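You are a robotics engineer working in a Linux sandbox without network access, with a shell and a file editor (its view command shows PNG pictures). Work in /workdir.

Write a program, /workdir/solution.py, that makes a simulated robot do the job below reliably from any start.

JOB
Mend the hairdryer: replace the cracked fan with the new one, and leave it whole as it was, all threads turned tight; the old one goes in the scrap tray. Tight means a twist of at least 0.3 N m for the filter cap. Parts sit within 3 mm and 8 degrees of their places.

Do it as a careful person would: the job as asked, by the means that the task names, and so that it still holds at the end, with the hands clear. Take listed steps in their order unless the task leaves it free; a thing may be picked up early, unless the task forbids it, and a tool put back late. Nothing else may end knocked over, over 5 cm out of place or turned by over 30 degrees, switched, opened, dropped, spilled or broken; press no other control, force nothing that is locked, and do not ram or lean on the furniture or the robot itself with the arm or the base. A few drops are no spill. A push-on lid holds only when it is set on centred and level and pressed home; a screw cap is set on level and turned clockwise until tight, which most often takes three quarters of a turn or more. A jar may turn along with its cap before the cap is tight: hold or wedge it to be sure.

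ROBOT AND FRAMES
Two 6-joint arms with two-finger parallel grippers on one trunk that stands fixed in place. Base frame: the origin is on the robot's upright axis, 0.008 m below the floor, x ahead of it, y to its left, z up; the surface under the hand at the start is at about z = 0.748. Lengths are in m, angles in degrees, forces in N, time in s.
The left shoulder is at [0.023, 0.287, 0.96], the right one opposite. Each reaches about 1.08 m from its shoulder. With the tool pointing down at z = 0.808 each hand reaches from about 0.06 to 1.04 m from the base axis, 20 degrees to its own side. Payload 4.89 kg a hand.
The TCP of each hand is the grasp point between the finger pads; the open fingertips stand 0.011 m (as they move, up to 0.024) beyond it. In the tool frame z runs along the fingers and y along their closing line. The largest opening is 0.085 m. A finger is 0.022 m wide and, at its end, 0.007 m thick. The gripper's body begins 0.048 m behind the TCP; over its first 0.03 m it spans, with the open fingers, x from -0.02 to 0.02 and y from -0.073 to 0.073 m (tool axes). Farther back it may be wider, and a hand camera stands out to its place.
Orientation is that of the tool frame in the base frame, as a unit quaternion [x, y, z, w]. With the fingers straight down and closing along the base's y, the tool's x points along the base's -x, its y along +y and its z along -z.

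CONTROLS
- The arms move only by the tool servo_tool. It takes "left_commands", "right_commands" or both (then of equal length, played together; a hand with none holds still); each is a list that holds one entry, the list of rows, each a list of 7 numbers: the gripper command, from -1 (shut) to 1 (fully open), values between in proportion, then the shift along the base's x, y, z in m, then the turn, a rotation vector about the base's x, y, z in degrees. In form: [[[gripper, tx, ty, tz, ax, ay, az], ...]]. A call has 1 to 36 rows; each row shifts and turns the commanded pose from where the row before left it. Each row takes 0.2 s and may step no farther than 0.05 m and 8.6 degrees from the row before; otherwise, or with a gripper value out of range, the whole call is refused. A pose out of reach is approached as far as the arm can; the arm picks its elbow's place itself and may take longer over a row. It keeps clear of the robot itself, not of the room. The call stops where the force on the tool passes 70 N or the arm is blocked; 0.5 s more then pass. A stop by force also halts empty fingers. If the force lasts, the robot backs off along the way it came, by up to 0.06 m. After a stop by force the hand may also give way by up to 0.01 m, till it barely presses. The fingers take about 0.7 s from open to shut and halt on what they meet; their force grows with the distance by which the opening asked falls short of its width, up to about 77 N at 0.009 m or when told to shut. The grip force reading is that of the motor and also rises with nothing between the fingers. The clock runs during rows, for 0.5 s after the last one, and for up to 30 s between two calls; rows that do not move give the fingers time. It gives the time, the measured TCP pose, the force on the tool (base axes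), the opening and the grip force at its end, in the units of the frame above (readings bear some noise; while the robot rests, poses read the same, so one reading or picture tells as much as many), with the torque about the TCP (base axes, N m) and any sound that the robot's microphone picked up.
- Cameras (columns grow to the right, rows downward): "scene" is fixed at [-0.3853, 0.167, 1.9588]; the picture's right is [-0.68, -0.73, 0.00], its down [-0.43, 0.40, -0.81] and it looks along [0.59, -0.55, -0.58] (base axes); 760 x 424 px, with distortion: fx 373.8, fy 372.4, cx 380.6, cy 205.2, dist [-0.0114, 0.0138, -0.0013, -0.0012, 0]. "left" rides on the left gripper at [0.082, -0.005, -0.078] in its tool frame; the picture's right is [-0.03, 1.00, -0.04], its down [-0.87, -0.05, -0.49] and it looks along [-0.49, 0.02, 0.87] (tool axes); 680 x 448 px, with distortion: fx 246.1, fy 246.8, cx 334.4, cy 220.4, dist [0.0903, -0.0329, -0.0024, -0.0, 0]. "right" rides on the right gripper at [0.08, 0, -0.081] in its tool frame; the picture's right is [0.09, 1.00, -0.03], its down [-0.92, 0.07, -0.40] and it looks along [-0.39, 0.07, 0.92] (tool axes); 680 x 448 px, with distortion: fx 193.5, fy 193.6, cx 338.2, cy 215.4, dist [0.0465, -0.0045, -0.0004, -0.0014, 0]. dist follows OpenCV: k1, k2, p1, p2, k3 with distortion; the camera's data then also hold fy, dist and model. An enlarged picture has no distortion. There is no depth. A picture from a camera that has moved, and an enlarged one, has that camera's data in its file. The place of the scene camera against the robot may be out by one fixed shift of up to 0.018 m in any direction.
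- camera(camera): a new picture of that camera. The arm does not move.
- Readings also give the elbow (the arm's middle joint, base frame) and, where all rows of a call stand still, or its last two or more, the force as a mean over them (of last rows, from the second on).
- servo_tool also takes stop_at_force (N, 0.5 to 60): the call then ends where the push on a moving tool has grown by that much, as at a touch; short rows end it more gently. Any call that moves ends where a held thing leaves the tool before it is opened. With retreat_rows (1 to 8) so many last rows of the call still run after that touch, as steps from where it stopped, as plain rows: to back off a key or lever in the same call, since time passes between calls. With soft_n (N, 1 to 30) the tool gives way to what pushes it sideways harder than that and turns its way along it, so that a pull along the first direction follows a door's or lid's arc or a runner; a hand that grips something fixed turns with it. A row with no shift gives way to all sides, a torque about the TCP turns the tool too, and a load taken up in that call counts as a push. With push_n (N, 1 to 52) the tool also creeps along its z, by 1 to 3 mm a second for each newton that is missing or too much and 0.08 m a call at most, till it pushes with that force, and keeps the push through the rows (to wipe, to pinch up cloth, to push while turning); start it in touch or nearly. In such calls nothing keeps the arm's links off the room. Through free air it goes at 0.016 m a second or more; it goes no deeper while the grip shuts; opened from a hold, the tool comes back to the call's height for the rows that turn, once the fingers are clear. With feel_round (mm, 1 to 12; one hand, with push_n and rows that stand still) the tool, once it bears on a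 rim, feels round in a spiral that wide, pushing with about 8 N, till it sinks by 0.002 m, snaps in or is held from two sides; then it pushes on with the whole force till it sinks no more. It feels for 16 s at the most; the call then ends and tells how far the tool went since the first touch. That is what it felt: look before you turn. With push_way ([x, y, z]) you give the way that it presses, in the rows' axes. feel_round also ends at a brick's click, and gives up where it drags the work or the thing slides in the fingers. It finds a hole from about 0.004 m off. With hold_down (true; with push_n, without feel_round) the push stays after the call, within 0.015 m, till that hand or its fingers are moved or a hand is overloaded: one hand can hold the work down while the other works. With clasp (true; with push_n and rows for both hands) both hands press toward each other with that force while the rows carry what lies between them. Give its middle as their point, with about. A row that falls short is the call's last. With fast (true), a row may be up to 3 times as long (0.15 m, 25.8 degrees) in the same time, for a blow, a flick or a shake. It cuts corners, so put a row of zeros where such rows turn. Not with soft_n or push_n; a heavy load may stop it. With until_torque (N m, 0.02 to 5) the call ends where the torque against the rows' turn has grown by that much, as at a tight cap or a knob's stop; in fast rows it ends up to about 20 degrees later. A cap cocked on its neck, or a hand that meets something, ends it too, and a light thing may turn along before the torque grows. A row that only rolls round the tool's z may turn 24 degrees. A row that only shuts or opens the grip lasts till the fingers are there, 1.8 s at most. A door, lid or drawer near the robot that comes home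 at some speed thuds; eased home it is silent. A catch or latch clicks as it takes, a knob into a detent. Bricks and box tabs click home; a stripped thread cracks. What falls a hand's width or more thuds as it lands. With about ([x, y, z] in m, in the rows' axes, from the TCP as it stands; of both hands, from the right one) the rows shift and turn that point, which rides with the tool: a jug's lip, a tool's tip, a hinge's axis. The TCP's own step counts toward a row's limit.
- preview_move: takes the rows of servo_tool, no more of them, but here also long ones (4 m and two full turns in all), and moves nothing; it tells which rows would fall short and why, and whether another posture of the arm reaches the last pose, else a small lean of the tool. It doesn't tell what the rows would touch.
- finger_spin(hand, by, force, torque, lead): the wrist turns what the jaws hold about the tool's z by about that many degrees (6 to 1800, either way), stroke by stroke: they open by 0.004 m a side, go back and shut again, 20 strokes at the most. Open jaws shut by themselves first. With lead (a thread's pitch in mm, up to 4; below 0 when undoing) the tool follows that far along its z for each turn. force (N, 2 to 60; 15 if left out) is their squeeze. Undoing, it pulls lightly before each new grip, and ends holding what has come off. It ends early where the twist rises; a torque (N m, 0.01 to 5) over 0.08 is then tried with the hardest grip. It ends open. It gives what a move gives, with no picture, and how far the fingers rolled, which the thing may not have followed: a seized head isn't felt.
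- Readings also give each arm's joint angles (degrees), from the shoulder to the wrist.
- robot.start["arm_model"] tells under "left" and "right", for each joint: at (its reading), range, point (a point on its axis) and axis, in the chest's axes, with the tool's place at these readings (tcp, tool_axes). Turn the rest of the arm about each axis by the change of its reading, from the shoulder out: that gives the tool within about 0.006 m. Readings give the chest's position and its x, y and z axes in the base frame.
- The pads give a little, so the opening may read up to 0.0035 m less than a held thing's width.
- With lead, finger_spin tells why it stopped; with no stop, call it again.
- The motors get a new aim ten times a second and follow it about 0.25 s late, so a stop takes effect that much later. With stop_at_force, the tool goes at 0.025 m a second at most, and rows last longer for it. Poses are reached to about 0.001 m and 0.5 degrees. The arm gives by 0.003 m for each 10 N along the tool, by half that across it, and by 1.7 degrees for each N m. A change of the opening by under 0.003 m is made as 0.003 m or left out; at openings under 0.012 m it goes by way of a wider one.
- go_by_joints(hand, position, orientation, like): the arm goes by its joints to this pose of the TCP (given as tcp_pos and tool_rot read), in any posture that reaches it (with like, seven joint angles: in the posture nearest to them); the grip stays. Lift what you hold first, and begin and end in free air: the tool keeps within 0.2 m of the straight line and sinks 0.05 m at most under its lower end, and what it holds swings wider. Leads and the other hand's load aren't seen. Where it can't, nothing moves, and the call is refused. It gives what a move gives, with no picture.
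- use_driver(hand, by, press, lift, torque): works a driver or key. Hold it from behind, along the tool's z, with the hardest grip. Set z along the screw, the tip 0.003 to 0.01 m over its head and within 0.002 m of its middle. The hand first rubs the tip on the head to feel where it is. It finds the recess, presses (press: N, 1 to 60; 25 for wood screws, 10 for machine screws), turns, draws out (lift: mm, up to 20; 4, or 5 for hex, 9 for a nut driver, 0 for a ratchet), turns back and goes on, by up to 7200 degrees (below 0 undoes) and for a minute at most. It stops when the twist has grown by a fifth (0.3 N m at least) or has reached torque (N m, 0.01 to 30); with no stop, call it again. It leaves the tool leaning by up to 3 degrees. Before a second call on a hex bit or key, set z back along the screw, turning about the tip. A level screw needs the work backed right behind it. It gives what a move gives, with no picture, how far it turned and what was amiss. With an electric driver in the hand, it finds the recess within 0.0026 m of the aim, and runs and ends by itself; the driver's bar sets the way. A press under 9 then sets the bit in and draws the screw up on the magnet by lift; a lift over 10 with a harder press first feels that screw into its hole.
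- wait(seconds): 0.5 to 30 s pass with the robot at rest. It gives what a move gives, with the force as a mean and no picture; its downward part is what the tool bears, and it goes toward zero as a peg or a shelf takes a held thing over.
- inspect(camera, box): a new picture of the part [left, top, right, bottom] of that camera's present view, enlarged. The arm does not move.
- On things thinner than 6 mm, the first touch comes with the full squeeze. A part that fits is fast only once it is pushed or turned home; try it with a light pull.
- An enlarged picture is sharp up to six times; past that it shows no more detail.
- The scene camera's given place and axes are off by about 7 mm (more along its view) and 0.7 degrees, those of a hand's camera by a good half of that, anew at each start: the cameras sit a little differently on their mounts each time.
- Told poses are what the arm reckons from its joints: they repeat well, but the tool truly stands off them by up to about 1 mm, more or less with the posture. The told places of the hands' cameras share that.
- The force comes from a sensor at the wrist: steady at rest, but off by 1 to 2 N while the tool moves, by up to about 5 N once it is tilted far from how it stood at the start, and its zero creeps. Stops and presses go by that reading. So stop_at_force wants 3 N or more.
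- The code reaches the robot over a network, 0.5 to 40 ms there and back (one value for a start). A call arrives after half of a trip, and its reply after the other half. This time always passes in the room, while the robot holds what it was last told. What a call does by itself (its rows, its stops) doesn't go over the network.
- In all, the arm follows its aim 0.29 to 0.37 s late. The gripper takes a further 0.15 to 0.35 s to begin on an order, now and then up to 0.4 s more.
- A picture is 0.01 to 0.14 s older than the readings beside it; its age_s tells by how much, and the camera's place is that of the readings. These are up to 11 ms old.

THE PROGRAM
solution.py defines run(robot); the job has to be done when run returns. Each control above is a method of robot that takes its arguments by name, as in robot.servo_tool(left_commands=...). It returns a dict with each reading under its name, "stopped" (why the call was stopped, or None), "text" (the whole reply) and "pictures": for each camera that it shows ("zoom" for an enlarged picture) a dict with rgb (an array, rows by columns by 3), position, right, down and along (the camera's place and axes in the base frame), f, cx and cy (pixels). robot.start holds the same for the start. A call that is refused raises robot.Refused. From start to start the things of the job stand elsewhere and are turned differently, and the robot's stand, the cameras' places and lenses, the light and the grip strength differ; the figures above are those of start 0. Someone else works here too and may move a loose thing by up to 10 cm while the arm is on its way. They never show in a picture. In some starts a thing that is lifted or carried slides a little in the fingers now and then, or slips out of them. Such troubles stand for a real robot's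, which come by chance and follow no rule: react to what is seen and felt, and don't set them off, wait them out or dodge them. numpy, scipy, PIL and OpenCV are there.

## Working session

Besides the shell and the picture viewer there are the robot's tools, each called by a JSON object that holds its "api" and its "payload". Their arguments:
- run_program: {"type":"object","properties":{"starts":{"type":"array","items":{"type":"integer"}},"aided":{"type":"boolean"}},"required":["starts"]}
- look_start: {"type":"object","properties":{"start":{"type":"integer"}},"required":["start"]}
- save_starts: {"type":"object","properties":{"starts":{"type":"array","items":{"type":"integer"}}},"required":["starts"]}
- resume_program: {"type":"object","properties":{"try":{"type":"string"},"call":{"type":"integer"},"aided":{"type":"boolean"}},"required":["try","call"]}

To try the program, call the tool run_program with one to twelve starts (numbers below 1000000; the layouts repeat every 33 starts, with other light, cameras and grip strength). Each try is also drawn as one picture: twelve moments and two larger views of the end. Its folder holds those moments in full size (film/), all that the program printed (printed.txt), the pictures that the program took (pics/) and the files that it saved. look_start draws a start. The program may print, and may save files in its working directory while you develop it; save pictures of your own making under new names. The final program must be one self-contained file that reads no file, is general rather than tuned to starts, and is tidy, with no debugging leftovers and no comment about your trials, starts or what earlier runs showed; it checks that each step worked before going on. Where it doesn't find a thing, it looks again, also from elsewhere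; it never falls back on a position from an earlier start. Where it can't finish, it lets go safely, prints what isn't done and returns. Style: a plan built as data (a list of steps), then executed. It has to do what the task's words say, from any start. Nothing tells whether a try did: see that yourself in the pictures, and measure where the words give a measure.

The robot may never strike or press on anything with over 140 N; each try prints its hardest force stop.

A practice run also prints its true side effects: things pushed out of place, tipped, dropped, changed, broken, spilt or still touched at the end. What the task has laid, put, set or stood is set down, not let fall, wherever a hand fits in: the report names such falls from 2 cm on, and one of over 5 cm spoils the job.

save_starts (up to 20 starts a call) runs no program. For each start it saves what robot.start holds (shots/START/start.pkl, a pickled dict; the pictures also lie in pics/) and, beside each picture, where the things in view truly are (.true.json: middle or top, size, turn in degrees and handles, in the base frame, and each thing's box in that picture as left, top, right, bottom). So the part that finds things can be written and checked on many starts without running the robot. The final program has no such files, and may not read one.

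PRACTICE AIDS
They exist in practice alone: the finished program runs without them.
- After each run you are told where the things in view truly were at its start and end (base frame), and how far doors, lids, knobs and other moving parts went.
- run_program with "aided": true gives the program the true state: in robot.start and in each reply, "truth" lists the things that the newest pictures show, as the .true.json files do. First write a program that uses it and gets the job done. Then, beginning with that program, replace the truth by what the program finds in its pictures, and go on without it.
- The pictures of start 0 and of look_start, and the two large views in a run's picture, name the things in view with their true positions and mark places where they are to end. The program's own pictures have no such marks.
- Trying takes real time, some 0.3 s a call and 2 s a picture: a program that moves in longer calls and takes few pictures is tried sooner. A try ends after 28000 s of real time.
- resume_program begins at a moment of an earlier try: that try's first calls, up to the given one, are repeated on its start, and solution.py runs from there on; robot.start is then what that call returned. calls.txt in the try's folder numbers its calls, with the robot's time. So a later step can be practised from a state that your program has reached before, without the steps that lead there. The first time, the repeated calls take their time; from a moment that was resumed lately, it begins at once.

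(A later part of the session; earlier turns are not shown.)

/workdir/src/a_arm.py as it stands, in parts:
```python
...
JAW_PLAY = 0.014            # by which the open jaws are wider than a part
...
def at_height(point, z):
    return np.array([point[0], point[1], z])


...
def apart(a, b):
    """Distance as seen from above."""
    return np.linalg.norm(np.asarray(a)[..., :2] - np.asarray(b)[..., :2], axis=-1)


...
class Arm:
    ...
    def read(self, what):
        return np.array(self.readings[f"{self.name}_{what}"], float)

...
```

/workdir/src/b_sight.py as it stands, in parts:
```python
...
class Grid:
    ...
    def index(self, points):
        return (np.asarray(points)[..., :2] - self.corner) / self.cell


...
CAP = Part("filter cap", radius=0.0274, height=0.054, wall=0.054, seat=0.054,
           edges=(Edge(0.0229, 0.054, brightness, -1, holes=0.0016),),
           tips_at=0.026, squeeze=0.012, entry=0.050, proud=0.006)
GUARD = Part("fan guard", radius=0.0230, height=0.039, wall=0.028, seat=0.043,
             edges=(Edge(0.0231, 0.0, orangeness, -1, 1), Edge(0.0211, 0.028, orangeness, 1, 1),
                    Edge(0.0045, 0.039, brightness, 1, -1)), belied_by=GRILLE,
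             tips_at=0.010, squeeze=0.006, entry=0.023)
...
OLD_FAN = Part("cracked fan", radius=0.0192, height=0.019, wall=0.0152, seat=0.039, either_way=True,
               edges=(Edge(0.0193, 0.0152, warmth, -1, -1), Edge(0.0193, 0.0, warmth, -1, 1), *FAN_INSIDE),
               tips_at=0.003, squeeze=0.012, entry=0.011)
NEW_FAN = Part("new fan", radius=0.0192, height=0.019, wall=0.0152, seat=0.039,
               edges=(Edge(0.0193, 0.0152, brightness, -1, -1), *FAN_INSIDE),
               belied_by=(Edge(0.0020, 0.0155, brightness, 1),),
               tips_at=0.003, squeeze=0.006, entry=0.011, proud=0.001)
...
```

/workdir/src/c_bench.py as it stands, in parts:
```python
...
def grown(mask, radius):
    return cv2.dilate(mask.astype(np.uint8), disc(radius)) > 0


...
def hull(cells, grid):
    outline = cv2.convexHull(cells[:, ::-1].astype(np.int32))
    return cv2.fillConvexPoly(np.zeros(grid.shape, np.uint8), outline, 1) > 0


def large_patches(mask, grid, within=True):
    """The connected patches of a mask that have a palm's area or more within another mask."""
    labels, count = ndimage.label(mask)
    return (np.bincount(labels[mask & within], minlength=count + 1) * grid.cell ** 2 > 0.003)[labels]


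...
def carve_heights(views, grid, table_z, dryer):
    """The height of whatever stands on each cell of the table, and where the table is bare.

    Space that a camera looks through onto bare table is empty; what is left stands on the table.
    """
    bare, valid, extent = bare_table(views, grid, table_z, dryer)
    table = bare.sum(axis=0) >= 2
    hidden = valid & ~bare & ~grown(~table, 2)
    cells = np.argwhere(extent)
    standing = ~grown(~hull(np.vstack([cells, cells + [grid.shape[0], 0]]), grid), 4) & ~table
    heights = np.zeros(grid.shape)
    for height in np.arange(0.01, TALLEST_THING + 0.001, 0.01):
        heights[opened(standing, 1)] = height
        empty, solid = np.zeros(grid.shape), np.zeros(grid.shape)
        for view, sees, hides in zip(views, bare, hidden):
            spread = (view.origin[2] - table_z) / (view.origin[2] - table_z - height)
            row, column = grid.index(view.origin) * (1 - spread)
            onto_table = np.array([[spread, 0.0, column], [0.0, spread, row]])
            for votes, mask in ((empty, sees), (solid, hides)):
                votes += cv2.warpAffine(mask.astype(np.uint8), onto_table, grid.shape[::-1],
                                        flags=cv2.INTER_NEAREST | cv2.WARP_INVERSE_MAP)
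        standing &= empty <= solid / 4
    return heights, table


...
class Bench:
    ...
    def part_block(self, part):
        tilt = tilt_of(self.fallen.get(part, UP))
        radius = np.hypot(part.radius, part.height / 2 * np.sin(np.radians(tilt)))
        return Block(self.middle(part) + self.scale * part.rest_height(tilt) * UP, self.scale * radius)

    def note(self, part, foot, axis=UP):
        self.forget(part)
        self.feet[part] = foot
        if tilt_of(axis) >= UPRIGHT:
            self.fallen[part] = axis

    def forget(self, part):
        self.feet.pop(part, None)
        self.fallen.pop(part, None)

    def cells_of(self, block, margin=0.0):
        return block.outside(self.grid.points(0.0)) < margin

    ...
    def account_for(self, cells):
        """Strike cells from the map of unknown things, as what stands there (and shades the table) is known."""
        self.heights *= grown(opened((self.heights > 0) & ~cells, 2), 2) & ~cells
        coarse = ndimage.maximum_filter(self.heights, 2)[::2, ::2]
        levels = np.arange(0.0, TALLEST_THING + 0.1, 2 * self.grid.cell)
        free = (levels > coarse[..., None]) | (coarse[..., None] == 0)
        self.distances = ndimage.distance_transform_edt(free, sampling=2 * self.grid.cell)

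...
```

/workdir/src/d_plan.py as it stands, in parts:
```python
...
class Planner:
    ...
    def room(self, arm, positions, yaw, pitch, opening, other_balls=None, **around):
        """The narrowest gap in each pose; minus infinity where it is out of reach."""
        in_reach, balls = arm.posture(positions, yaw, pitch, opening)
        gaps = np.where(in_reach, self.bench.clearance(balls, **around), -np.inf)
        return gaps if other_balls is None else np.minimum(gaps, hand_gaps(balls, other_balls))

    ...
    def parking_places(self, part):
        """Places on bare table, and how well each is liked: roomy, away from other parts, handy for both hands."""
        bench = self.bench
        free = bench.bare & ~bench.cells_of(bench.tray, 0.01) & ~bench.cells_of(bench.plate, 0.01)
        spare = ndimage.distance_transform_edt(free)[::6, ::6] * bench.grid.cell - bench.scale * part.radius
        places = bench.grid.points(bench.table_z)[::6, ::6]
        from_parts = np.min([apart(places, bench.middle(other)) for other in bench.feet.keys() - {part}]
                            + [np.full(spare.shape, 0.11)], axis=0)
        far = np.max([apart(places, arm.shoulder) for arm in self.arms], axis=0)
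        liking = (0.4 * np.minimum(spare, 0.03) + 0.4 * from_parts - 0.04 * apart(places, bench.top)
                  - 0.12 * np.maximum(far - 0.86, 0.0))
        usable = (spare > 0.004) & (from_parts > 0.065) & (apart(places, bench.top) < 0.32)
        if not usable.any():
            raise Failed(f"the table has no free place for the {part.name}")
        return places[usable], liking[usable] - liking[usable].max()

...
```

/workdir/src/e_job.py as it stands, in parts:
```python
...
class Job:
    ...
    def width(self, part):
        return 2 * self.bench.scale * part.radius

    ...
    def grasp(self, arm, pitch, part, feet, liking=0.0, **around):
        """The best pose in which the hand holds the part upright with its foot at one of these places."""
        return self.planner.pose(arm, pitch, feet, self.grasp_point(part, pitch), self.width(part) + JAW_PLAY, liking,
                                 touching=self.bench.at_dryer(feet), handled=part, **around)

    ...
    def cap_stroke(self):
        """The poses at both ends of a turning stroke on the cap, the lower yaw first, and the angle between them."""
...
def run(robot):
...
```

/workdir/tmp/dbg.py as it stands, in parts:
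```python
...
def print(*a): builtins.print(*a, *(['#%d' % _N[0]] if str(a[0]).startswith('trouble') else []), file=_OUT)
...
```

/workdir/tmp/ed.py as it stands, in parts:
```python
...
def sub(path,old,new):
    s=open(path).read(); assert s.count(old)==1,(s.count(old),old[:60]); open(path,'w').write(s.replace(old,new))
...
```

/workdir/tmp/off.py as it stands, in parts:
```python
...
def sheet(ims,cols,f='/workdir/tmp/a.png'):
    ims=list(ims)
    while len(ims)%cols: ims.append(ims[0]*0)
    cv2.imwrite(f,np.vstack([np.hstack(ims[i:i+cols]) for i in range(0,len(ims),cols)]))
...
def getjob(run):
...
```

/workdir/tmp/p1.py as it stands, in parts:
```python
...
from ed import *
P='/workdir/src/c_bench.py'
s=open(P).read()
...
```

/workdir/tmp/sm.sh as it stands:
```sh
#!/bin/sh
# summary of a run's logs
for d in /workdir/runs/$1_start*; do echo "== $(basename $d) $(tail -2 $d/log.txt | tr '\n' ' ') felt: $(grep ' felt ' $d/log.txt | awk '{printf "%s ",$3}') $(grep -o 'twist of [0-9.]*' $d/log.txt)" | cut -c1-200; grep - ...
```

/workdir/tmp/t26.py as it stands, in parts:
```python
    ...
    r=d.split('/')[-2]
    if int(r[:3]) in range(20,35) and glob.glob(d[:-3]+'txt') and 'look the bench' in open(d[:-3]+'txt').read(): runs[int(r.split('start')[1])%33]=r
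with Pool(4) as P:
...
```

{"api": "run_program", "payload": {"starts": [66,67,68,69,71,72,74,75,78,80,81,82], "aided": true}}

```text
start 66: the program ran to its end; ended at 1447 s after 1069 calls; force stops 0; side effects: dryer cap on the floor; picture: runs/041_start66/film.png
truly, at the start (base frame, m): new fan middle [0.651, -0.27, 0.757], turned 85.0 degrees; filter cap middle [0.777, -0.088, 0.899], turned -89.0 degrees; scrap tray inside top [0.789, 0.074, 0.752], turned -81.0 degrees; cordless hairdryer middle [0.834, -0.087, 0.828], turned -89.0 degrees
truly, at the end (base frame, m): fan guard middle [0.776, -0.089, 0.9], turned -89.0 degrees; lint filter middle [0.777, -0.089, 0.917], turned -89.0 degrees; new fan middle [0.651, -0.27, 0.757], turned 85.0 degrees; filter cap middle [0.565, -0.241, 0.035], turned -32.0 degrees; scrap tray inside top [0.789, 0.074, 0.752], turned -81.0 degrees; pen pot middle [0.707, -0.447, 0.797], turned -142.0 degrees

start 67: the program ran to its end; ended at 1032 s after 656 calls; force stops 0; side effects: none; picture: runs/041_start67/film.png
truly, at the start (base frame, m): new fan middle [0.719, -0.124, 0.758], turned -26.0 degrees; filter cap middle [0.819, -0.052, 0.902], turned -94.0 degrees; scrap tray inside top [0.83, 0.111, 0.753], turned -77.0 degrees; scrap tray middle [0.83, 0.111, 0.762], turned -77.0 degrees; blue hair spike middle [0.717, -0.389, 0.793], turned -40.0 degrees; cordless hairdryer middle [0.877, -0.056, 0.83], turned -94.0 degrees
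truly, at the end (base frame, m): fan guard middle [0.82, -0.051, 0.903], turned -93.0 degrees; lint filter middle [0.82, -0.05, 0.92], turned -93.0 degrees; new fan middle [0.819, -0.051, 0.899], turned -25.0 degrees; filter cap middle [0.819, -0.051, 0.902], turned 7.0 degrees; cracked fan middle [0.829, 0.111, 0.762], turned -109.0 degrees; scrap tray inside top [0.83, 0.111, 0.753], turned -77.0 degrees

start 68: the program ran to its end; ended at 1044 s after 688 calls; force stops 0; side effects: none; picture: runs/041_start68/film.png
truly, at the start (base frame, m): new fan middle [0.682, -0.048, 0.754], turned 137.0 degrees; filter cap middle [0.749, 0.113, 0.899], turned -88.0 degrees; scrap tray inside top [0.748, 0.307, 0.748], turned -82.0 degrees; hair color box middle [0.642, -0.165, 0.822], turned 157.0 degrees; blue hair spike middle [0.661, -0.232, 0.792], turned -56.0 degrees; display head middle [0.72, -0.388, 0.857], turned -81.0 degrees; green hair spike middle [0.699, -0.116, 0.787], turned -75.0 degrees; silver shampoo bottle middle [0.808, -0.075, 0.839], turned 70.0 degrees
truly, at the end (base frame, m): fan guard middle [0.75, 0.113, 0.9], turned -72.0 degrees; lint filter middle [0.75, 0.114, 0.917], turned -73.0 degrees; new fan middle [0.75, 0.113, 0.896], turned 149.0 degrees; filter cap middle [0.75, 0.113, 0.899], turned -7.0 degrees; cracked fan middle [0.747, 0.308, 0.758], turned -92.0 degrees; scrap tray inside top [0.748, 0.307, 0.748], turned -82.0 degrees; display head middle [0.72, -0.388, 0.857], turned -81.0 degrees

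start 69: the program ran to its end; ended at 1089 s after 669 calls; force stops 0; side effects: none; picture: runs/041_start69/film.png
truly, at the start (base frame, m): new fan middle [0.706, -0.159, 0.742], turned -152.0 degrees; filter cap middle [0.792, -0.026, 0.888], turned -93.0 degrees; scrap tray inside top [0.807, 0.133, 0.737], turned -86.0 degrees; hair color box middle [0.661, -0.045, 0.81], turned 21.0 degrees; dry shampoo can middle [0.734, -0.334, 0.828], turned -13.0 degrees; scrap tray middle [0.807, 0.133, 0.746], turned -86.0 degrees; cordless hairdryer middle [0.851, -0.029, 0.815], turned -93.0 degrees; blue hair spike middle [0.663, -0.331, 0.779], turned -145.0 degrees; green hair spike middle [0.737, -0.264, 0.774], turned -124.0 degrees
truly, at the end (base frame, m): fan guard middle [0.794, -0.025, 0.89], turned -93.0 degrees; lint filter middle [0.795, -0.026, 0.907], turned -93.0 degrees; new fan middle [0.793, -0.025, 0.886], turned -143.0 degrees; filter cap middle [0.793, -0.025, 0.888], turned -172.0 degrees; cracked fan middle [0.816, 0.134, 0.746], turned -157.0 degrees; scrap tray inside top [0.807, 0.133, 0.737], turned -86.0 degrees; dry shampoo can middle [0.734, -0.334, 0.828], turned -13.0 degrees; blue hair spike middle [0.663, -0.331, 0.779], turned -145.0 degrees

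start 71: the program ran to its end; ended at 1172 s after 762 calls; force stops 0; side effects: none; picture: runs/041_start71/film.png
truly, at the start (base frame, m): new fan middle [0.687, -0.166, 0.739], turned 54.0 degrees; filter cap middle [0.737, -0.082, 0.882], turned -90.0 degrees; scrap tray inside top [0.768, 0.082, 0.734], turned -99.0 degrees; green hair spike middle [0.743, -0.293, 0.774], turned -110.0 degrees; blue hair spike middle [0.734, -0.415, 0.779], turned -72.0 degrees; scalp massager middle [0.82, -0.222, 0.809], turned -23.0 degrees; display head middle [0.747, -0.589, 0.847], turned -72.0 degrees; scrap tray middle [0.768, 0.082, 0.744], turned -99.0 degrees; cordless hairdryer middle [0.795, -0.081, 0.81], turned -90.0 degrees
truly, at the end (base frame, m): fan guard middle [0.738, -0.081, 0.883], turned -89.0 degrees; lint filter middle [0.739, -0.081, 0.9], turned -89.0 degrees; new fan middle [0.737, -0.081, 0.879], turned 53.0 degrees; filter cap middle [0.737, -0.081, 0.882], turned -65.0 degrees; cracked fan middle [0.768, 0.081, 0.743], turned -64.0 degrees; scrap tray inside top [0.768, 0.082, 0.734], turned -99.0 degrees

start 72: the program ran to its end; ended at 1188 s after 796 calls; force stops 0; side effects: none; picture: runs/041_start72/film.png
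truly, at the start (base frame, m): new fan middle [0.75, -0.015, 0.746], turned 81.0 degrees; filter cap middle [0.835, 0.147, 0.897], turned -85.0 degrees; scrap tray inside top [0.858, 0.32, 0.74], turned -71.0 degrees; scrap tray middle [0.858, 0.32, 0.749], turned -71.0 degrees; cordless hairdryer middle [0.896, 0.153, 0.821], turned -85.0 degrees
truly, at the end (base frame, m): fan guard middle [0.836, 0.148, 0.898], turned -102.0 degrees; lint filter middle [0.836, 0.148, 0.916], turned -102.0 degrees; new fan middle [0.836, 0.148, 0.894], turned 93.0 degrees; filter cap middle [0.836, 0.148, 0.897], turned 11.0 degrees; cracked fan middle [0.857, 0.319, 0.75], turned -98.0 degrees; scrap tray inside top [0.858, 0.32, 0.74], turned -71.0 degrees

start 74: the program ran to its end; ended at 998 s after 654 calls; force stops 0; side effects: none; picture: runs/041_start74/film.png
truly, at the start (base frame, m): new fan middle [0.678, -0.068, 0.752], turned -30.0 degrees; filter cap middle [0.749, -0.17, 0.898], turned -96.0 degrees; scrap tray inside top [0.807, -0.02, 0.746], turned -100.0 degrees
truly, at the end (base frame, m): fan guard middle [0.75, -0.169, 0.899], turned -96.0 degrees; lint filter middle [0.75, -0.169, 0.916], turned -96.0 degrees; new fan middle [0.749, -0.17, 0.895], turned -41.0 degrees; filter cap middle [0.749, -0.17, 0.898], turned -7.0 degrees; cracked fan middle [0.807, -0.021, 0.756], turned -139.0 degrees; scrap tray inside top [0.807, -0.02, 0.746], turned -100.0 degrees; blue hair spike middle [0.637, -0.464, 0.788], turned -127.0 degrees; green hair spike middle [0.657, -0.371, 0.783], turned -70.0 degrees

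start 75: the program ran to its end; ended at 1198 s after 781 calls; force stops 0; side effects: none; picture: runs/041_start75/film.png
truly, at the start (base frame, m): new fan middle [0.726, 0.116, 0.747], turned -177.0 degrees; filter cap middle [0.781, 0.003, 0.887], turned -87.0 degrees; scrap tray inside top [0.832, -0.118, 0.741], turned -116.0 degrees; silver shampoo bottle middle [0.661, -0.134, 0.832], turned -169.0 degrees; blue hair spike middle [0.688, -0.306, 0.787], turned -127.0 degrees; green hair spike middle [0.762, -0.229, 0.782], turned -105.0 degrees; cordless hairdryer middle [0.838, 0.006, 0.817], turned -87.0 degrees; yellow hair spike middle [0.822, -0.283, 0.789], turned -82.0 degrees; display head middle [0.766, -0.49, 0.855], turned -105.0 degrees
truly, at the end (base frame, m): fan guard middle [0.782, 0.004, 0.889], turned -82.0 degrees; lint filter middle [0.782, 0.004, 0.905], turned -85.0 degrees; new fan middle [0.782, 0.004, 0.885], turned 174.0 degrees; filter cap middle [0.782, 0.004, 0.887], turned 8.0 degrees; cracked fan middle [0.833, -0.12, 0.75], turned -60.0 degrees; scrap tray inside top [0.833, -0.118, 0.741], turned -116.0 degrees; display head middle [0.766, -0.49, 0.855], turned -105.0 degrees

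start 78: the program ran to its end; ended at 1162 s after 730 calls; force stops 0; side effects: none; picture: runs/041_start78/film.png
truly, at the start (base frame, m): new fan middle [0.698, -0.062, 0.759], turned -40.0 degrees; filter cap middle [0.817, -0.013, 0.906], turned -85.0 degrees; scrap tray inside top [0.842, 0.165, 0.753], turned -87.0 degrees
truly, at the end (base frame, m): fan guard middle [0.817, -0.013, 0.907], turned -85.0 degrees; lint filter middle [0.818, -0.013, 0.924], turned -84.0 degrees; new fan middle [0.817, -0.013, 0.903], turned -35.0 degrees; filter cap middle [0.817, -0.013, 0.906], turned 12.0 degrees; cracked fan middle [0.841, 0.165, 0.762], turned -153.0 degrees; scrap tray inside top [0.842, 0.165, 0.753], turned -87.0 degrees

start 80: the program ran to its end; ended at 1087 s after 692 calls; force stops 0; side effects: none; picture: runs/041_start80/film.png
truly, at the start (base frame, m): new fan middle [0.685, -0.023, 0.743], turned -175.0 degrees; filter cap middle [0.742, 0.107, 0.885], turned -85.0 degrees; scrap tray inside top [0.764, 0.293, 0.737], turned -87.0 degrees; silver shampoo bottle middle [0.664, -0.142, 0.828], turned -67.0 degrees; blue hair spike middle [0.681, -0.216, 0.782], turned -77.0 degrees; neck duster middle [0.817, -0.007, 0.804], turned 80.0 degrees; green hair spike middle [0.729, -0.187, 0.776], turned -57.0 degrees; cordless hairdryer middle [0.8, 0.112, 0.813], turned -85.0 degrees; orange hair spike middle [0.793, -0.144, 0.77], turned -93.0 degrees
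truly, at the end (base frame, m): fan guard middle [0.743, 0.107, 0.886], turned -86.0 degrees; lint filter middle [0.744, 0.108, 0.903], turned -86.0 degrees; new fan middle [0.742, 0.107, 0.882], turned -165.0 degrees; filter cap middle [0.742, 0.107, 0.885], turned -56.0 degrees; cracked fan middle [0.763, 0.293, 0.747], turned -68.0 degrees; scrap tray inside top [0.764, 0.293, 0.737], turned -87.0 degrees

start 81: the program ran to its end; ended at 1035 s after 667 calls; force stops 0; side effects: none; picture: runs/041_start81/film.png
truly, at the start (base frame, m): new fan middle [0.904, -0.287, 0.756], turned 133.0 degrees; filter cap middle [0.847, -0.195, 0.9], turned -97.0 degrees; scrap tray inside top [0.875, -0.006, 0.75], turned -92.0 degrees; dry shampoo can middle [0.708, -0.264, 0.841], turned 151.0 degrees; blue hair spike middle [0.723, -0.489, 0.792], turned -151.0 degrees; green hair spike middle [0.782, -0.396, 0.787], turned -43.0 degrees; silver shampoo bottle middle [0.725, -0.128, 0.841], turned 175.0 degrees; cordless hairdryer middle [0.905, -0.202, 0.827], turned -97.0 degrees; yellow hair spike middle [0.822, -0.55, 0.794], turned -144.0 degrees; hair color box middle [0.924, -0.53, 0.824], turned 123.0 degrees; orange hair spike middle [0.899, -0.464, 0.781], turned -70.0 degrees; display head middle [0.799, -0.69, 0.855], turned -109.0 degrees
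truly, at the end (base frame, m): fan guard middle [0.848, -0.194, 0.901], turned -79.0 degrees; lint filter middle [0.848, -0.194, 0.918], turned -80.0 degrees; new fan middle [0.847, -0.194, 0.897], turned 139.0 degrees; filter cap middle [0.847, -0.194, 0.9], turned -33.0 degrees; cracked fan middle [0.884, -0.006, 0.76], turned -89.0 degrees; scrap tray inside top [0.875, -0.006, 0.75], turned -92.0 degrees; dry shampoo can middle [0.708, -0.264, 0.841], turned 151.0 degrees

start 82: the program ran to its end; ended at 1532 s after 1068 calls; force stops 0; side effects: dryer cap on the floor; picture: runs/041_start82/film.png
truly, at the start (base frame, m): new fan middle [0.626, -0.05, 0.74], turned -34.0 degrees; filter cap middle [0.759, -0.034, 0.882], turned -93.0 degrees; scrap tray inside top [0.808, 0.126, 0.735], turned -74.0 degrees; silver shampoo bottle middle [0.675, -0.2, 0.826], turned 17.0 degrees; blue hair spike middle [0.646, -0.312, 0.78], turned -49.0 degrees; green hair spike middle [0.736, -0.328, 0.775], turned -130.0 degrees; cordless hairdryer middle [0.816, -0.037, 0.811], turned -93.0 degrees; display head middle [0.765, -0.512, 0.848], turned -135.0 degrees
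truly, at the end (base frame, m): fan guard middle [0.759, -0.034, 0.883], turned -92.0 degrees; lint filter middle [0.759, -0.034, 0.9], turned -92.0 degrees; new fan middle [0.624, -0.08, 0.74], turned -43.0 degrees; filter cap middle [0.138, 0.256, 0.018], turned 44.0 degrees; scrap tray inside top [0.808, 0.126, 0.735], turned -74.0 degrees; blue hair spike middle [0.646, -0.312, 0.78], turned -49.0 degrees; display head middle [0.765, -0.512, 0.848], turned -135.0 degrees; silver shampoo bottle middle [0.675, -0.2, 0.826], turned 17.0 degrees
```

```bash
cd /workdir; tmp/sm.sh 041 5 "MOVED|examine|trouble|Error|leant|thud"; for s in 041_start66 041_start82 034_start50; do sed -n '/unscrew the/,/trouble/p' runs/$s/log.txt | tail -9 | cut -c1-220; done
```

```text
== 041_start66 not done: take the hands clear calls 1069 cpu 122  felt: 4.5 8.1  
 #252 {} stopped in row 6 (right hand): the held thing left the tool; the comma {'heard': 'thud, thud'} [0.2, -0.1, 0.3] [-0.01, 0.0, 0.02]
trouble: the filter cap slipped out of the fingers #252
 #253 MOVED filter cap [0.391, -0.183, 0.057] -> [0.45, -0.168, 0.035] tilt 90
 #254 MOVED filter cap [0.45, -0.168, 0.035] -> [0.502, -0.201, 0.035] tilt 90
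 #255 MOVED filter cap [0.502, -0.201, 0.035] -> [0.538, -0.224, 0.035] tilt 90
== 041_start67 the hairdryer is mended calls 656 cpu 34  felt: -4.5 -2.9 0.1 0.1  twist of 0.83
== 041_start68 the hairdryer is mended calls 688 cpu 34  felt: 5.1 5.0 0.4 0.3  twist of 0.85
== 041_start69 the hairdryer is mended calls 669 cpu 33  felt: 7.9 5.6 0.1 0.0  twist of 0.66
== 041_start71 the hairdryer is mended calls 762 cpu 35  felt: 0.1 2.7 0.2 -0.2  twist of 0.69
 #389 MOVED new fan [0.687, -0.166, 0.739] -> [0.635, -0.142, 0.739] tilt 0
== 041_start72 the hairdryer is mended calls 796 cpu 35  felt: 5.6 -3.1 0.2 -0.2  twist of 0.75
 #587 MOVED filter cap [0.725, 0.098, 0.765] -> [0.77, 0.062, 0.765] tilt 0
 #588 MOVED filter cap [0.77, 0.062, 0.765] -> [0.787, 0.048, 0.765] tilt 0
== 041_start74 the hairdryer is mended calls 654 cpu 34  felt: -1.8 -3.6 0.1 -0.1  twist of 0.80
== 041_start75 the hairdryer is mended calls 781 cpu 37  felt: 5.0 9.5 0.2 0.1  twist of 0.81
 #399 MOVED filter cap [0.657, 0.029, 0.764] -> [0.677, -0.062, 0.764] tilt 0
== 041_start78 the hairdryer is mended calls 730 cpu 32  felt: 6.6 2.7 -0.2 -0.3  twist of 0.78
== 041_start80 the hairdryer is mended calls 692 cpu 32  felt: 3.0 5.6 0.2 0.1  twist of 0.88
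== 041_start81 the hairdryer is mended calls 667 cpu 31  felt: 5.7 6.3 0.2 -0.0  twist of 0.84
== 041_start82 not done: take the hands clear calls 1068 cpu 107  felt: 12.2 15.5  
 #252 {} stopped in row 8 (right hand): the held thing left the tool; the comma {'heard': 'thud'} [0.4, -0.7, -0.8] [0.13, 0.05, 0.02]
trouble: the filter cap slipped out of the fingers #252
 #253 MOVED new fan [0.626, -0.05, 0.74] -> [0.624, -0.08, 0.74] tilt 0
 #253 MOVED filter cap [0.63, 0.04, 0.763] -> [0.621, -0.034, 0.758] tilt 180
 #328 examine filter cap [-140.8 29.6 -178.3] ('filter cap', 'tilt 180', 'vs truth', array([ 0.2, 0.2, -0.5])) 180
    #210 close filter cap w 54.9 of 54.8 74.2 [-0.7  0.5  0.6]
    #214 comes away False [ 0.6  0.3 -4.5 -4.3 -4.6]
    #226 close filter cap w 53.9 of 54.8 68.3 [ 0.  -0.6  0.4]
    #230 comes away False [ 0.4 -0.6 -4.1 -4.2 -3.3]
    #241 close filter cap w 54.2 of 54.8 70.0 [ 0.1 -0.1  0.6]
    #246 comes away True [-0.4 -0.9 -0.1 -0.3 -0.3]
put the filter cap aside
      #252 {} stopped in row 6 (right hand): the held thing left the tool; the comma {'heard': 'thud, thud'} [0.2, -0.1, 0.3] [-0.01, 0.0, 0.02]
trouble: the filter cap slipped out of the fingers #252
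    #212 close filter cap w 54.0 of 54.9 37.8 [-0.1  0.2  0.4]
    #216 comes away False [ 0.4  0.3 -5.1 -5.1 -4.4]
    #227 close filter cap w 54.5 of 54.9 40.9 [ 0.2 -0.7  0.7]
    #231 comes away False [ 0.7 -1.  -5.  -4.3 -4.1]
    #242 close filter cap w 54.7 of 54.9 41.0 [-0.2  0.5  2.9]
    #247 comes away True [ 0.3 -0.4 -0.4 -0.3 -0.4]
put the filter cap aside
      #252 {} stopped in row 8 (right hand): the held thing left the tool; the comma {'heard': 'thud'} [0.4, -0.7, -0.8] [0.13, 0.05, 0.02]
trouble: the filter cap slipped out of the fingers #252
    #182 close filter cap w 56.4 of 56.5 95.0 [ 0.3 -0.5  0.5]
    #186 fast True
    #197 close filter cap w 55.5 of 56.5 88.7 [ 0.  -0.3  0.7]
    #201 fast True
    #212 close filter cap w 56.0 of 56.5 92.1 [-0.7  0.4  0. ]
    #218 fast False
put the filter cap aside
      #223 {} stopped in row 8 (right hand): the held thing left the tool; the comma {'heard': 'thud'} [0.7, 1.6, -1.0] [-0.21, 0.11, 0.01]
trouble: the filter cap slipped out of the fingers #223
```

```bash
cd /workdir && sed -n '/slipped out/,$p' runs/041_start82/log.txt | head -50 | cut -c1-190
```

```text
trouble: the filter cap slipped out of the fingers #252
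      #253 MOVED new fan [0.626, -0.05, 0.74] -> [0.624, -0.08, 0.74] tilt 0
      #253 MOVED filter cap [0.63, 0.04, 0.763] -> [0.621, -0.034, 0.758] tilt 180
put the filter cap aside
    #304 travel left [-140.8   29.6 -163.3] yaw -37 pitch 0 score 44.2
    #315 travel right [-140.8   29.6 -163.3] yaw 141 pitch 0 score 41.5
    #327 travel left [-140.8   29.6 -163.3] yaw -77 pitch 0 score 43.4
      outline match 0.74 in 3 views
    #328 examine filter cap [-140.8   29.6 -178.3] ('filter cap', 'tilt 180', 'vs truth', array([ 0.2,  0.2, -0.5])) 180
    #338 travel left [-138.3    0.3 -151.7] yaw -71 pitch 40 score -19.9
    #347 close filter cap w 54.7 of 54.9 41.0 [-0.1  0.1  0.4]
    #356 travel left [ -80.   115.  -178.3] yaw 3 pitch -50 score 6.4
    #356 in hand filter cap  vs truth [26.8  1.9 33.3] 90
    #360 lower -0.2 [-0.5 -0.4  2.2]
    #370 travel left [ -80.   115.  -163.3] yaw -29 pitch 0 score 44.2
    #379 travel right [ -80.   115.  -163.3] yaw 99 pitch 0 score 42.3
    #387 travel left [ -80.   115.  -163.3] yaw -77 pitch 0 score 43.2
      outline match 0.78 in 3 views
    #388 examine filter cap [ -80.   115.  -178.3] ('filter cap', 'tilt 91', 'vs truth', array([ 0.6,  0.4, -0.4])) 90
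    #400 travel right [ -78.9  114.4 -151.6] yaw 179 pitch -50 score 11.2
    #409 close filter cap w 54.7 of 54.9 41.4 [ 0.1 -0.7  0.3]
      #413 {} stopped in row 12 (right hand): the held thing left the tool; the comm {'heard': 'thud'} [0.4, -0.5, -1.0] [0.06, 0.04, 0.01]
trouble: the filter cap slipped out of the fingers #413
      #414 MOVED filter cap [0.625, 0.234, 0.763] -> [0.345, 0.444, 0.02] tilt 91
      #414 {} None {'heard': 'thud, thud'} [0.6, -1.0, -1.6] [0.13, 0.07, 0.02]
      #415 MOVED filter cap [0.345, 0.444, 0.02] -> [0.138, 0.256, 0.018] tilt 90
put the filter cap aside
    #462 travel right [  14.4  -96.8 -163.3] yaw -6 pitch 0 score 33.0
    #471 travel right [  14.4  -96.8 -163.3] yaw 102 pitch 0 score 32.6
    #480 travel right [  14.4  -96.8 -163.3] yaw -106 pitch 0 score 31.6
      outline match 0.14 in 3 views
    #481 examine filter cap [  14.4  -96.8 -178.3] False 90
    #489 travel left [   0.    80.8 -163.3] yaw -28 pitch 0 score 44.2
    #497 travel right [   0.    80.8 -163.3] yaw 130 pitch 0 score 32.3
    #508 travel left [   0.    80.8 -163.3] yaw -76 pitch 0 score 41.2
      outline match 0.20 in 3 views
    #509 examine filter cap [   0.    80.8 -178.3] False 90
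    #517 travel left [  46.4   48.8 -163.3] yaw -45 pitch 10 score 41.4
    #528 travel right [  46.4   48.8 -163.3] yaw 134 pitch 0 score 15.9
    #539 travel left [  46.4   48.8 -163.3] yaw -77 pitch 0 score 43.2
      outline match 0.26 in 3 views
    #540 examine filter cap [  46.4   48.8 -178.3] False 90
    #548 travel left [  59.2   -0.8 -163.3] yaw -43 pitch 40 score 20.0
    #559 travel right [  59.2   -0.8 -163.3] yaw 111 pitch 0 score 17.4
    #570 travel left [  59.2   -0.8 -163.3] yaw -91 pitch 30 score 30.3
      outline match 0.24 in 3 views
    #571 examine filter cap [  59.2   -0.8 -178.3] False 90
    #580 travel right [  97.6 -202.4 -163.3] yaw 9 pitch 0 score 21.9
    #589 travel right [  97.6 -202.4 -163.3] yaw 93 pitch 0 score 24.9
    #598 travel right [  97.6 -202.4 -163.3] yaw -87 pitch 0 score 12.6
```

```bash
cd /workdir && cp -r src tmp/src_v3 && python - <<'E'
import sys; sys.path.insert(0,'tmp')
from ed import *
sub('src/c_bench.py','''def large_patches(''','''def and_behind(mask):
    """The cells of a mask and all that lie behind them."""
    return np.logical_or.accumulate(mask, axis=0)


def large_patches(''')
sub('src/c_bench.py','''    cells = np.argwhere(extent)
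    standing = ~grown(~hull(np.vstack([cells, cells + [grid.shape[0], 0]]), grid), 4) & ~table
''','''    standing = ~grown(~and_behind(extent), 4) & ~table
''')
sub('src/d_plan.py','''        """Places on bare table, and how well each is liked: roomy, away from other parts, handy for both hands."""''',
'''        """Places on bare table, and how well each is liked: roomy, handy, away from other parts and from the edge."""''')
sub('src/d_plan.py','''        liking = (0.4 * np.minimum(spare, 0.03) + 0.4 * from_parts - 0.04 * apart(places, bench.top)
                  - 0.12 * np.maximum(far - 0.86, 0.0))
''','''        from_edge = ndimage.distance_transform_edt(and_behind(bench.extent))[::6, ::6] * bench.grid.cell
        liking = (0.4 * np.minimum(spare, 0.025) + 0.4 * from_parts + 0.2 * np.minimum(from_edge, 0.22)
                  - 0.04 * apart(places, bench.top) - 0.06 * np.maximum(far - 0.86, 0.0))
''')
E
cat > tmp/t29.py <<'E'
from off import *
from multiprocessing import Pool
def one(run):
    try: job,V,th=getjob(run)
    except Exception as e: return None
    b=job.bench
    x=[v.th['new fan'] for v in V if 'new fan' in v.th][0]
    foot=at_height(x['centre'],b.table_z); b.note(NEW_FAN,foot); b.account_for(b.cells_of(b.part_block(NEW_FAN),0.02))
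    arm=job.cap_stroke()[0].arm; out=run[4:]+' '+arm.name[0]
    fs=lambda: max([p.score for p in (job.grasp(a,pi,NEW_FAN,foot) for a in job.arms for pi in (0,10,20,25,30)) if p],default=-1)*1e3
    keep=dict(b.feet); [b.forget(p) for p in (CAP,GUARD,OLD_FAN)]; f0=fs(); b.feet=keep
    edge=ndimage.distance_transform_edt(and_behind(b.extent))*b.grid.cell
    for part in (CAP,GUARD):
        b.forget(part); p=job.grasp(arm,0,part,*job.planner.parking_places(part)); b.note(part,p.aim)
        g=job.planner.room(arm,p.position,p.yaw,0,job.width(part)+JAW_PLAY,handled=part)[0]
        out+=' | %4.0f %4.0f gap %3.0f edge %3.0f'%(*((p.aim-b.top)[:2]*1e3),g*1e3,1e3*edge[tuple(b.grid.index(p.aim).round().astype(int))])
    b.forget(OLD_FAN); out+=' | fan %.0f -> %.0f'%(f0,fs())
    im=cv2.applyColorMap((b.heights/0.26*255).astype(np.uint8),cv2.COLORMAP_JET); im[b.bare]=160; im[b.cells_of(b.tray)]=(80,80,255); im[b.cells_of(b.plate)]=40
    for p,c in ((CAP,(0,0,0)),(GUARD,(0,140,255)),(NEW_FAN,(255,255,255))): im[b.cells_of(b.part_block(p))]=c
    return out,cv2.resize(im[::-1,::-1][25:-25,30:-50],None,fx=.8,fy=.8,interpolation=cv2.INTER_AREA)
runs={}
for d in sorted(glob.glob('/workdir/runs/0[234]*_start*/log.txt')):
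    r=d.split('/')[-2]
    if 'look the bench' in open(d).read(): runs[int(r.split('start')[1])%33]=r
with Pool(2) as P: R=[r for r in P.map(one,[runs[k] for k in sorted(runs)]) if r]
for r in R: print(r[0])
sheet([r[1] for r in R],7)
E
cd tmp && timeout 570 python t29.py
```

```text
start66 r | -110   70 gap  46 edge  68 | -125  190 gap  42 edge  55 | fan 24 -> 24
start67 r |  -65 -185 gap  30 edge 129 | -110   40 gap  32 edge  69 | fan 24 -> 24
start68 l |  115 -110 gap  12 edge 285 |  115  115 gap  27 edge 164 | fan 22 -> 22
start69 r |  -95   85 gap  23 edge  80 | -110  205 gap  29 edge  60 | fan 23 -> 23
start70 r |  -95   85 gap  46 edge  78 | -110  -35 gap  25 edge  69 | fan 23 -> 23
start71 r |  -95   85 gap  41 edge  82 |  -65 -200 gap  23 edge 110 | fan 21 -> 21
start72 l |  -95   85 gap  41 edge  90 | -110  -50 gap  35 edge  63 | fan 23 -> 23
start73 r |  -95   85 gap  38 edge  78 |  -95  205 gap  39 edge  70 | fan 6 -> 6
start74 r |   25 -125 gap  44 edge 222 |  -80  -95 gap  33 edge 116 | fan 24 -> 24
start75 l | -110   -5 gap  34 edge  68 | -110  205 gap  59 edge  70 | fan 24 -> 24
start76 l |   25 -110 gap  22 edge 198 |  -95  -65 gap  21 edge  80 | fan 14 -> 2
start77 l |  -65  100 gap  23 edge 106 | -110  -20 gap  33 edge  73 | fan 24 -> 24
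start78 r |   85  -95 gap  17 edge 252 |  -35 -125 gap  28 edge 130 | fan 24 -> 24
start79 r |  -35 -110 gap  27 edge 133 | -110   70 gap  45 edge  66 | fan 21 -> 14
start80 l |  -95   85 gap  40 edge  90 |  100  100 gap  16 edge 188 | fan 23 -> 23
start81 r |   55   85 gap  22 edge 210 |  -50 -110 gap  20 edge 144 | fan 15 -> 15
start82 r |  -80  145 gap  22 edge  90 |   -5 -200 gap   5 edge 183 | fan 24 -> 24
start83 r |  -95   85 gap  39 edge  76 |   70   85 gap  17 edge 215 | fan 7 -> 7
start51 l |   55 -125 gap  32 edge 233 |   85  100 gap  23 edge 185 | fan 23 -> 23
start19 r |  -80  100 gap  26 edge  98 | -110   -5 gap  24 edge  77 | fan 23 -> 23
start86 r |  -80  100 gap  28 edge  89 |   85 -110 gap  26 edge 268 | fan 15 -> 15
start21 r |   -5 -125 gap  23 edge 165 | -110   40 gap  36 edge  75 | fan 19 -> 16
start22 l |   70 -125 gap  28 edge 221 |  -35 -125 gap  34 edge 132 | fan 20 -> 20
start23 l |   25 -110 gap  27 edge 190 |  -50 -185 gap  38 edge 108 | fan 22 -> 22
start57 r |  -20 -125 gap  28 edge 164 |  -65  100 gap  25 edge 105 | fan 19 -> 14
start91 l | -110   70 gap  44 edge  70 |   40  -95 gap  15 edge 209 | fan -12 -> -12
start92 l |  -95  -80 gap  23 edge  82 |  -95   85 gap  27 edge  78 | fan 4 -> 4
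start60 r |  -80  100 gap  26 edge  95 | -110  220 gap  35 edge  55 | fan 23 -> 23
start94 r |   25 -125 gap  24 edge 195 |  -80  -95 gap  25 edge  90 | fan 6 -> -1
start95 r |  -80  205 gap  43 edge  82 | -140   -5 gap  18 edge  40 | fan 17 -> 17
start96 l |   25 -110 gap  23 edge 196 |  -80 -140 gap  43 edge  90 | fan 5 -> 5
start64 l | -110   70 gap  45 edge  70 | -110  -50 gap  31 edge  63 | fan 22 -> 22
start65 l |  -95  100 gap  45 edge  88 | -110  -35 gap  30 edge  65 | fan 23 -> 23
```

View /workdir/tmp/a.png

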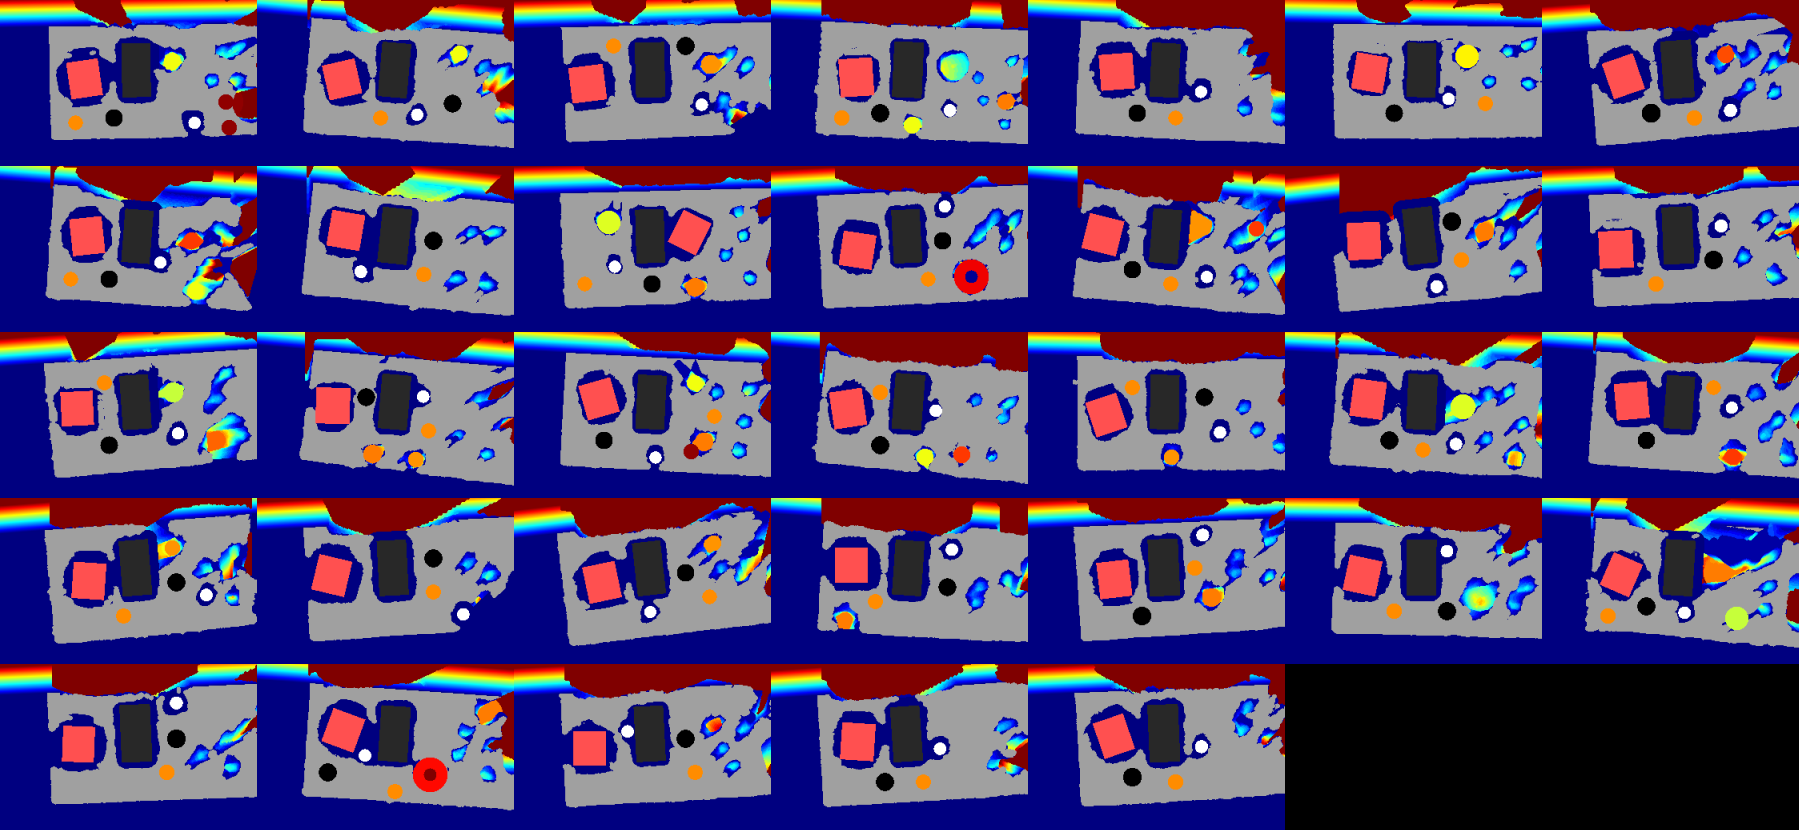

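```bash
cd /workdir && cp tmp/src_v3/d_plan.py src/d_plan.py && cd tmp && cat > t30.py <<'E'
import pickle,glob,numpy as np,re
for f in sorted(glob.glob('/workdir/runs/0[234]*_start*/log.txt')):
    last={}
    for m in re.finditer(r'MOVED (.*?) \[.*?\] -> \[(.*?)\] tilt (\d+)',open(f).read()): last[m[1]]=(eval(m[2]),m[3])
    real='test drop' not in open(f).read() and '030_' not in f
    for k,(c,t) in last.items():
        if c[2]<0.5: print(f.split('/')[-2],'real' if real else 'own',k,c,t,'from pan axis %.2f'%min(np.hypot(c[0]-.06,c[1]-s*.42) for s in (1,-1)))
E
python t30.py; grep -l "slipped out" ../runs/0[234]*/log.txt | tr '\n' ' '; python - <<'E'
import cv2,glob,numpy as np
a=[cv2.imread(sorted(glob.glob(f'/workdir/runs/{r}/film/*.png'))[-1]) for r in ('041_start66','041_start82')]
cv2.imwrite('/workdir/tmp/a.png',np.hstack(a))
E
```

```text
027_start12 real filter cap (0.767, 0.081, 0.037) 90 from pan axis 0.78
030_start1 own lint filter (0.466, -0.146, 0.015) 0 from pan axis 0.49
030_start17 own filter cap (0.746, 0.091, 0.023) 180 from pan axis 0.76
030_start18 own filter cap (0.884, 1.584, 0.031) 90 from pan axis 1.43
030_start18 own fan guard (0.209, 0.209, 0.021) 180 from pan axis 0.26
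030_start18 own lint filter (0.456, 0.251, 0.01) 0 from pan axis 0.43
030_start2 own fan guard (-0.835, 0.521, 0.028) 90 from pan axis 0.90
030_start2 own lint filter (0.218, 0.344, 0.01) 180 from pan axis 0.18
030_start20 own fan guard (-1.607, 1.092, 0.031) 90 from pan axis 1.80
030_start20 own cracked fan (1.001, 0.702, 0.017) 0 from pan axis 0.98
030_start4 own filter cap (0.015, 0.357, 0.034) 0 from pan axis 0.08
030_start5 own filter cap (-0.219, -1.178, 0.018) 90 from pan axis 0.81
030_start5 own fan guard (0.304, 0.032, 0.007) 162 from pan axis 0.46
030_start6 own filter cap (0.689, 0.216, 0.025) 180 from pan axis 0.66
030_start6 own fan guard (0.628, 0.44, 0.014) 162 from pan axis 0.57
030_start6 own lint filter (0.445, -0.317, 0.002) 180 from pan axis 0.40
030_start6 own cracked fan (0.623, 0.948, 0.016) 90 from pan axis 0.77
030_start8 own filter cap (0.445, -0.232, 0.341) 40 from pan axis 0.43
032_start1 real filter cap (0.258, -0.161, 0.036) 180 from pan axis 0.33
032_start27 real filter cap (-0.068, -1.193, 0.026) 90 from pan axis 0.78
032_start4 real filter cap (1.029, 0.471, 0.034) 180 from pan axis 0.97
032_start7 real filter cap (0.324, 0.871, 0.026) 90 from pan axis 0.52
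034_start50 real filter cap (0.226, -0.188, 0.023) 180 from pan axis 0.29
041_start66 real filter cap (0.56, -0.237, 0.035) 90 from pan axis 0.53
041_start82 real filter cap (0.138, 0.256, 0.018) 90 from pan axis 0.18
../runs/021_start3/log.txt ../runs/027_start12/log.txt ../runs/027_start22/log.txt ../runs/032_start0/log.txt ../runs/034_start50/log.txt ../runs/041_start66/log.txt ../runs/041_start82/log.txt 
```

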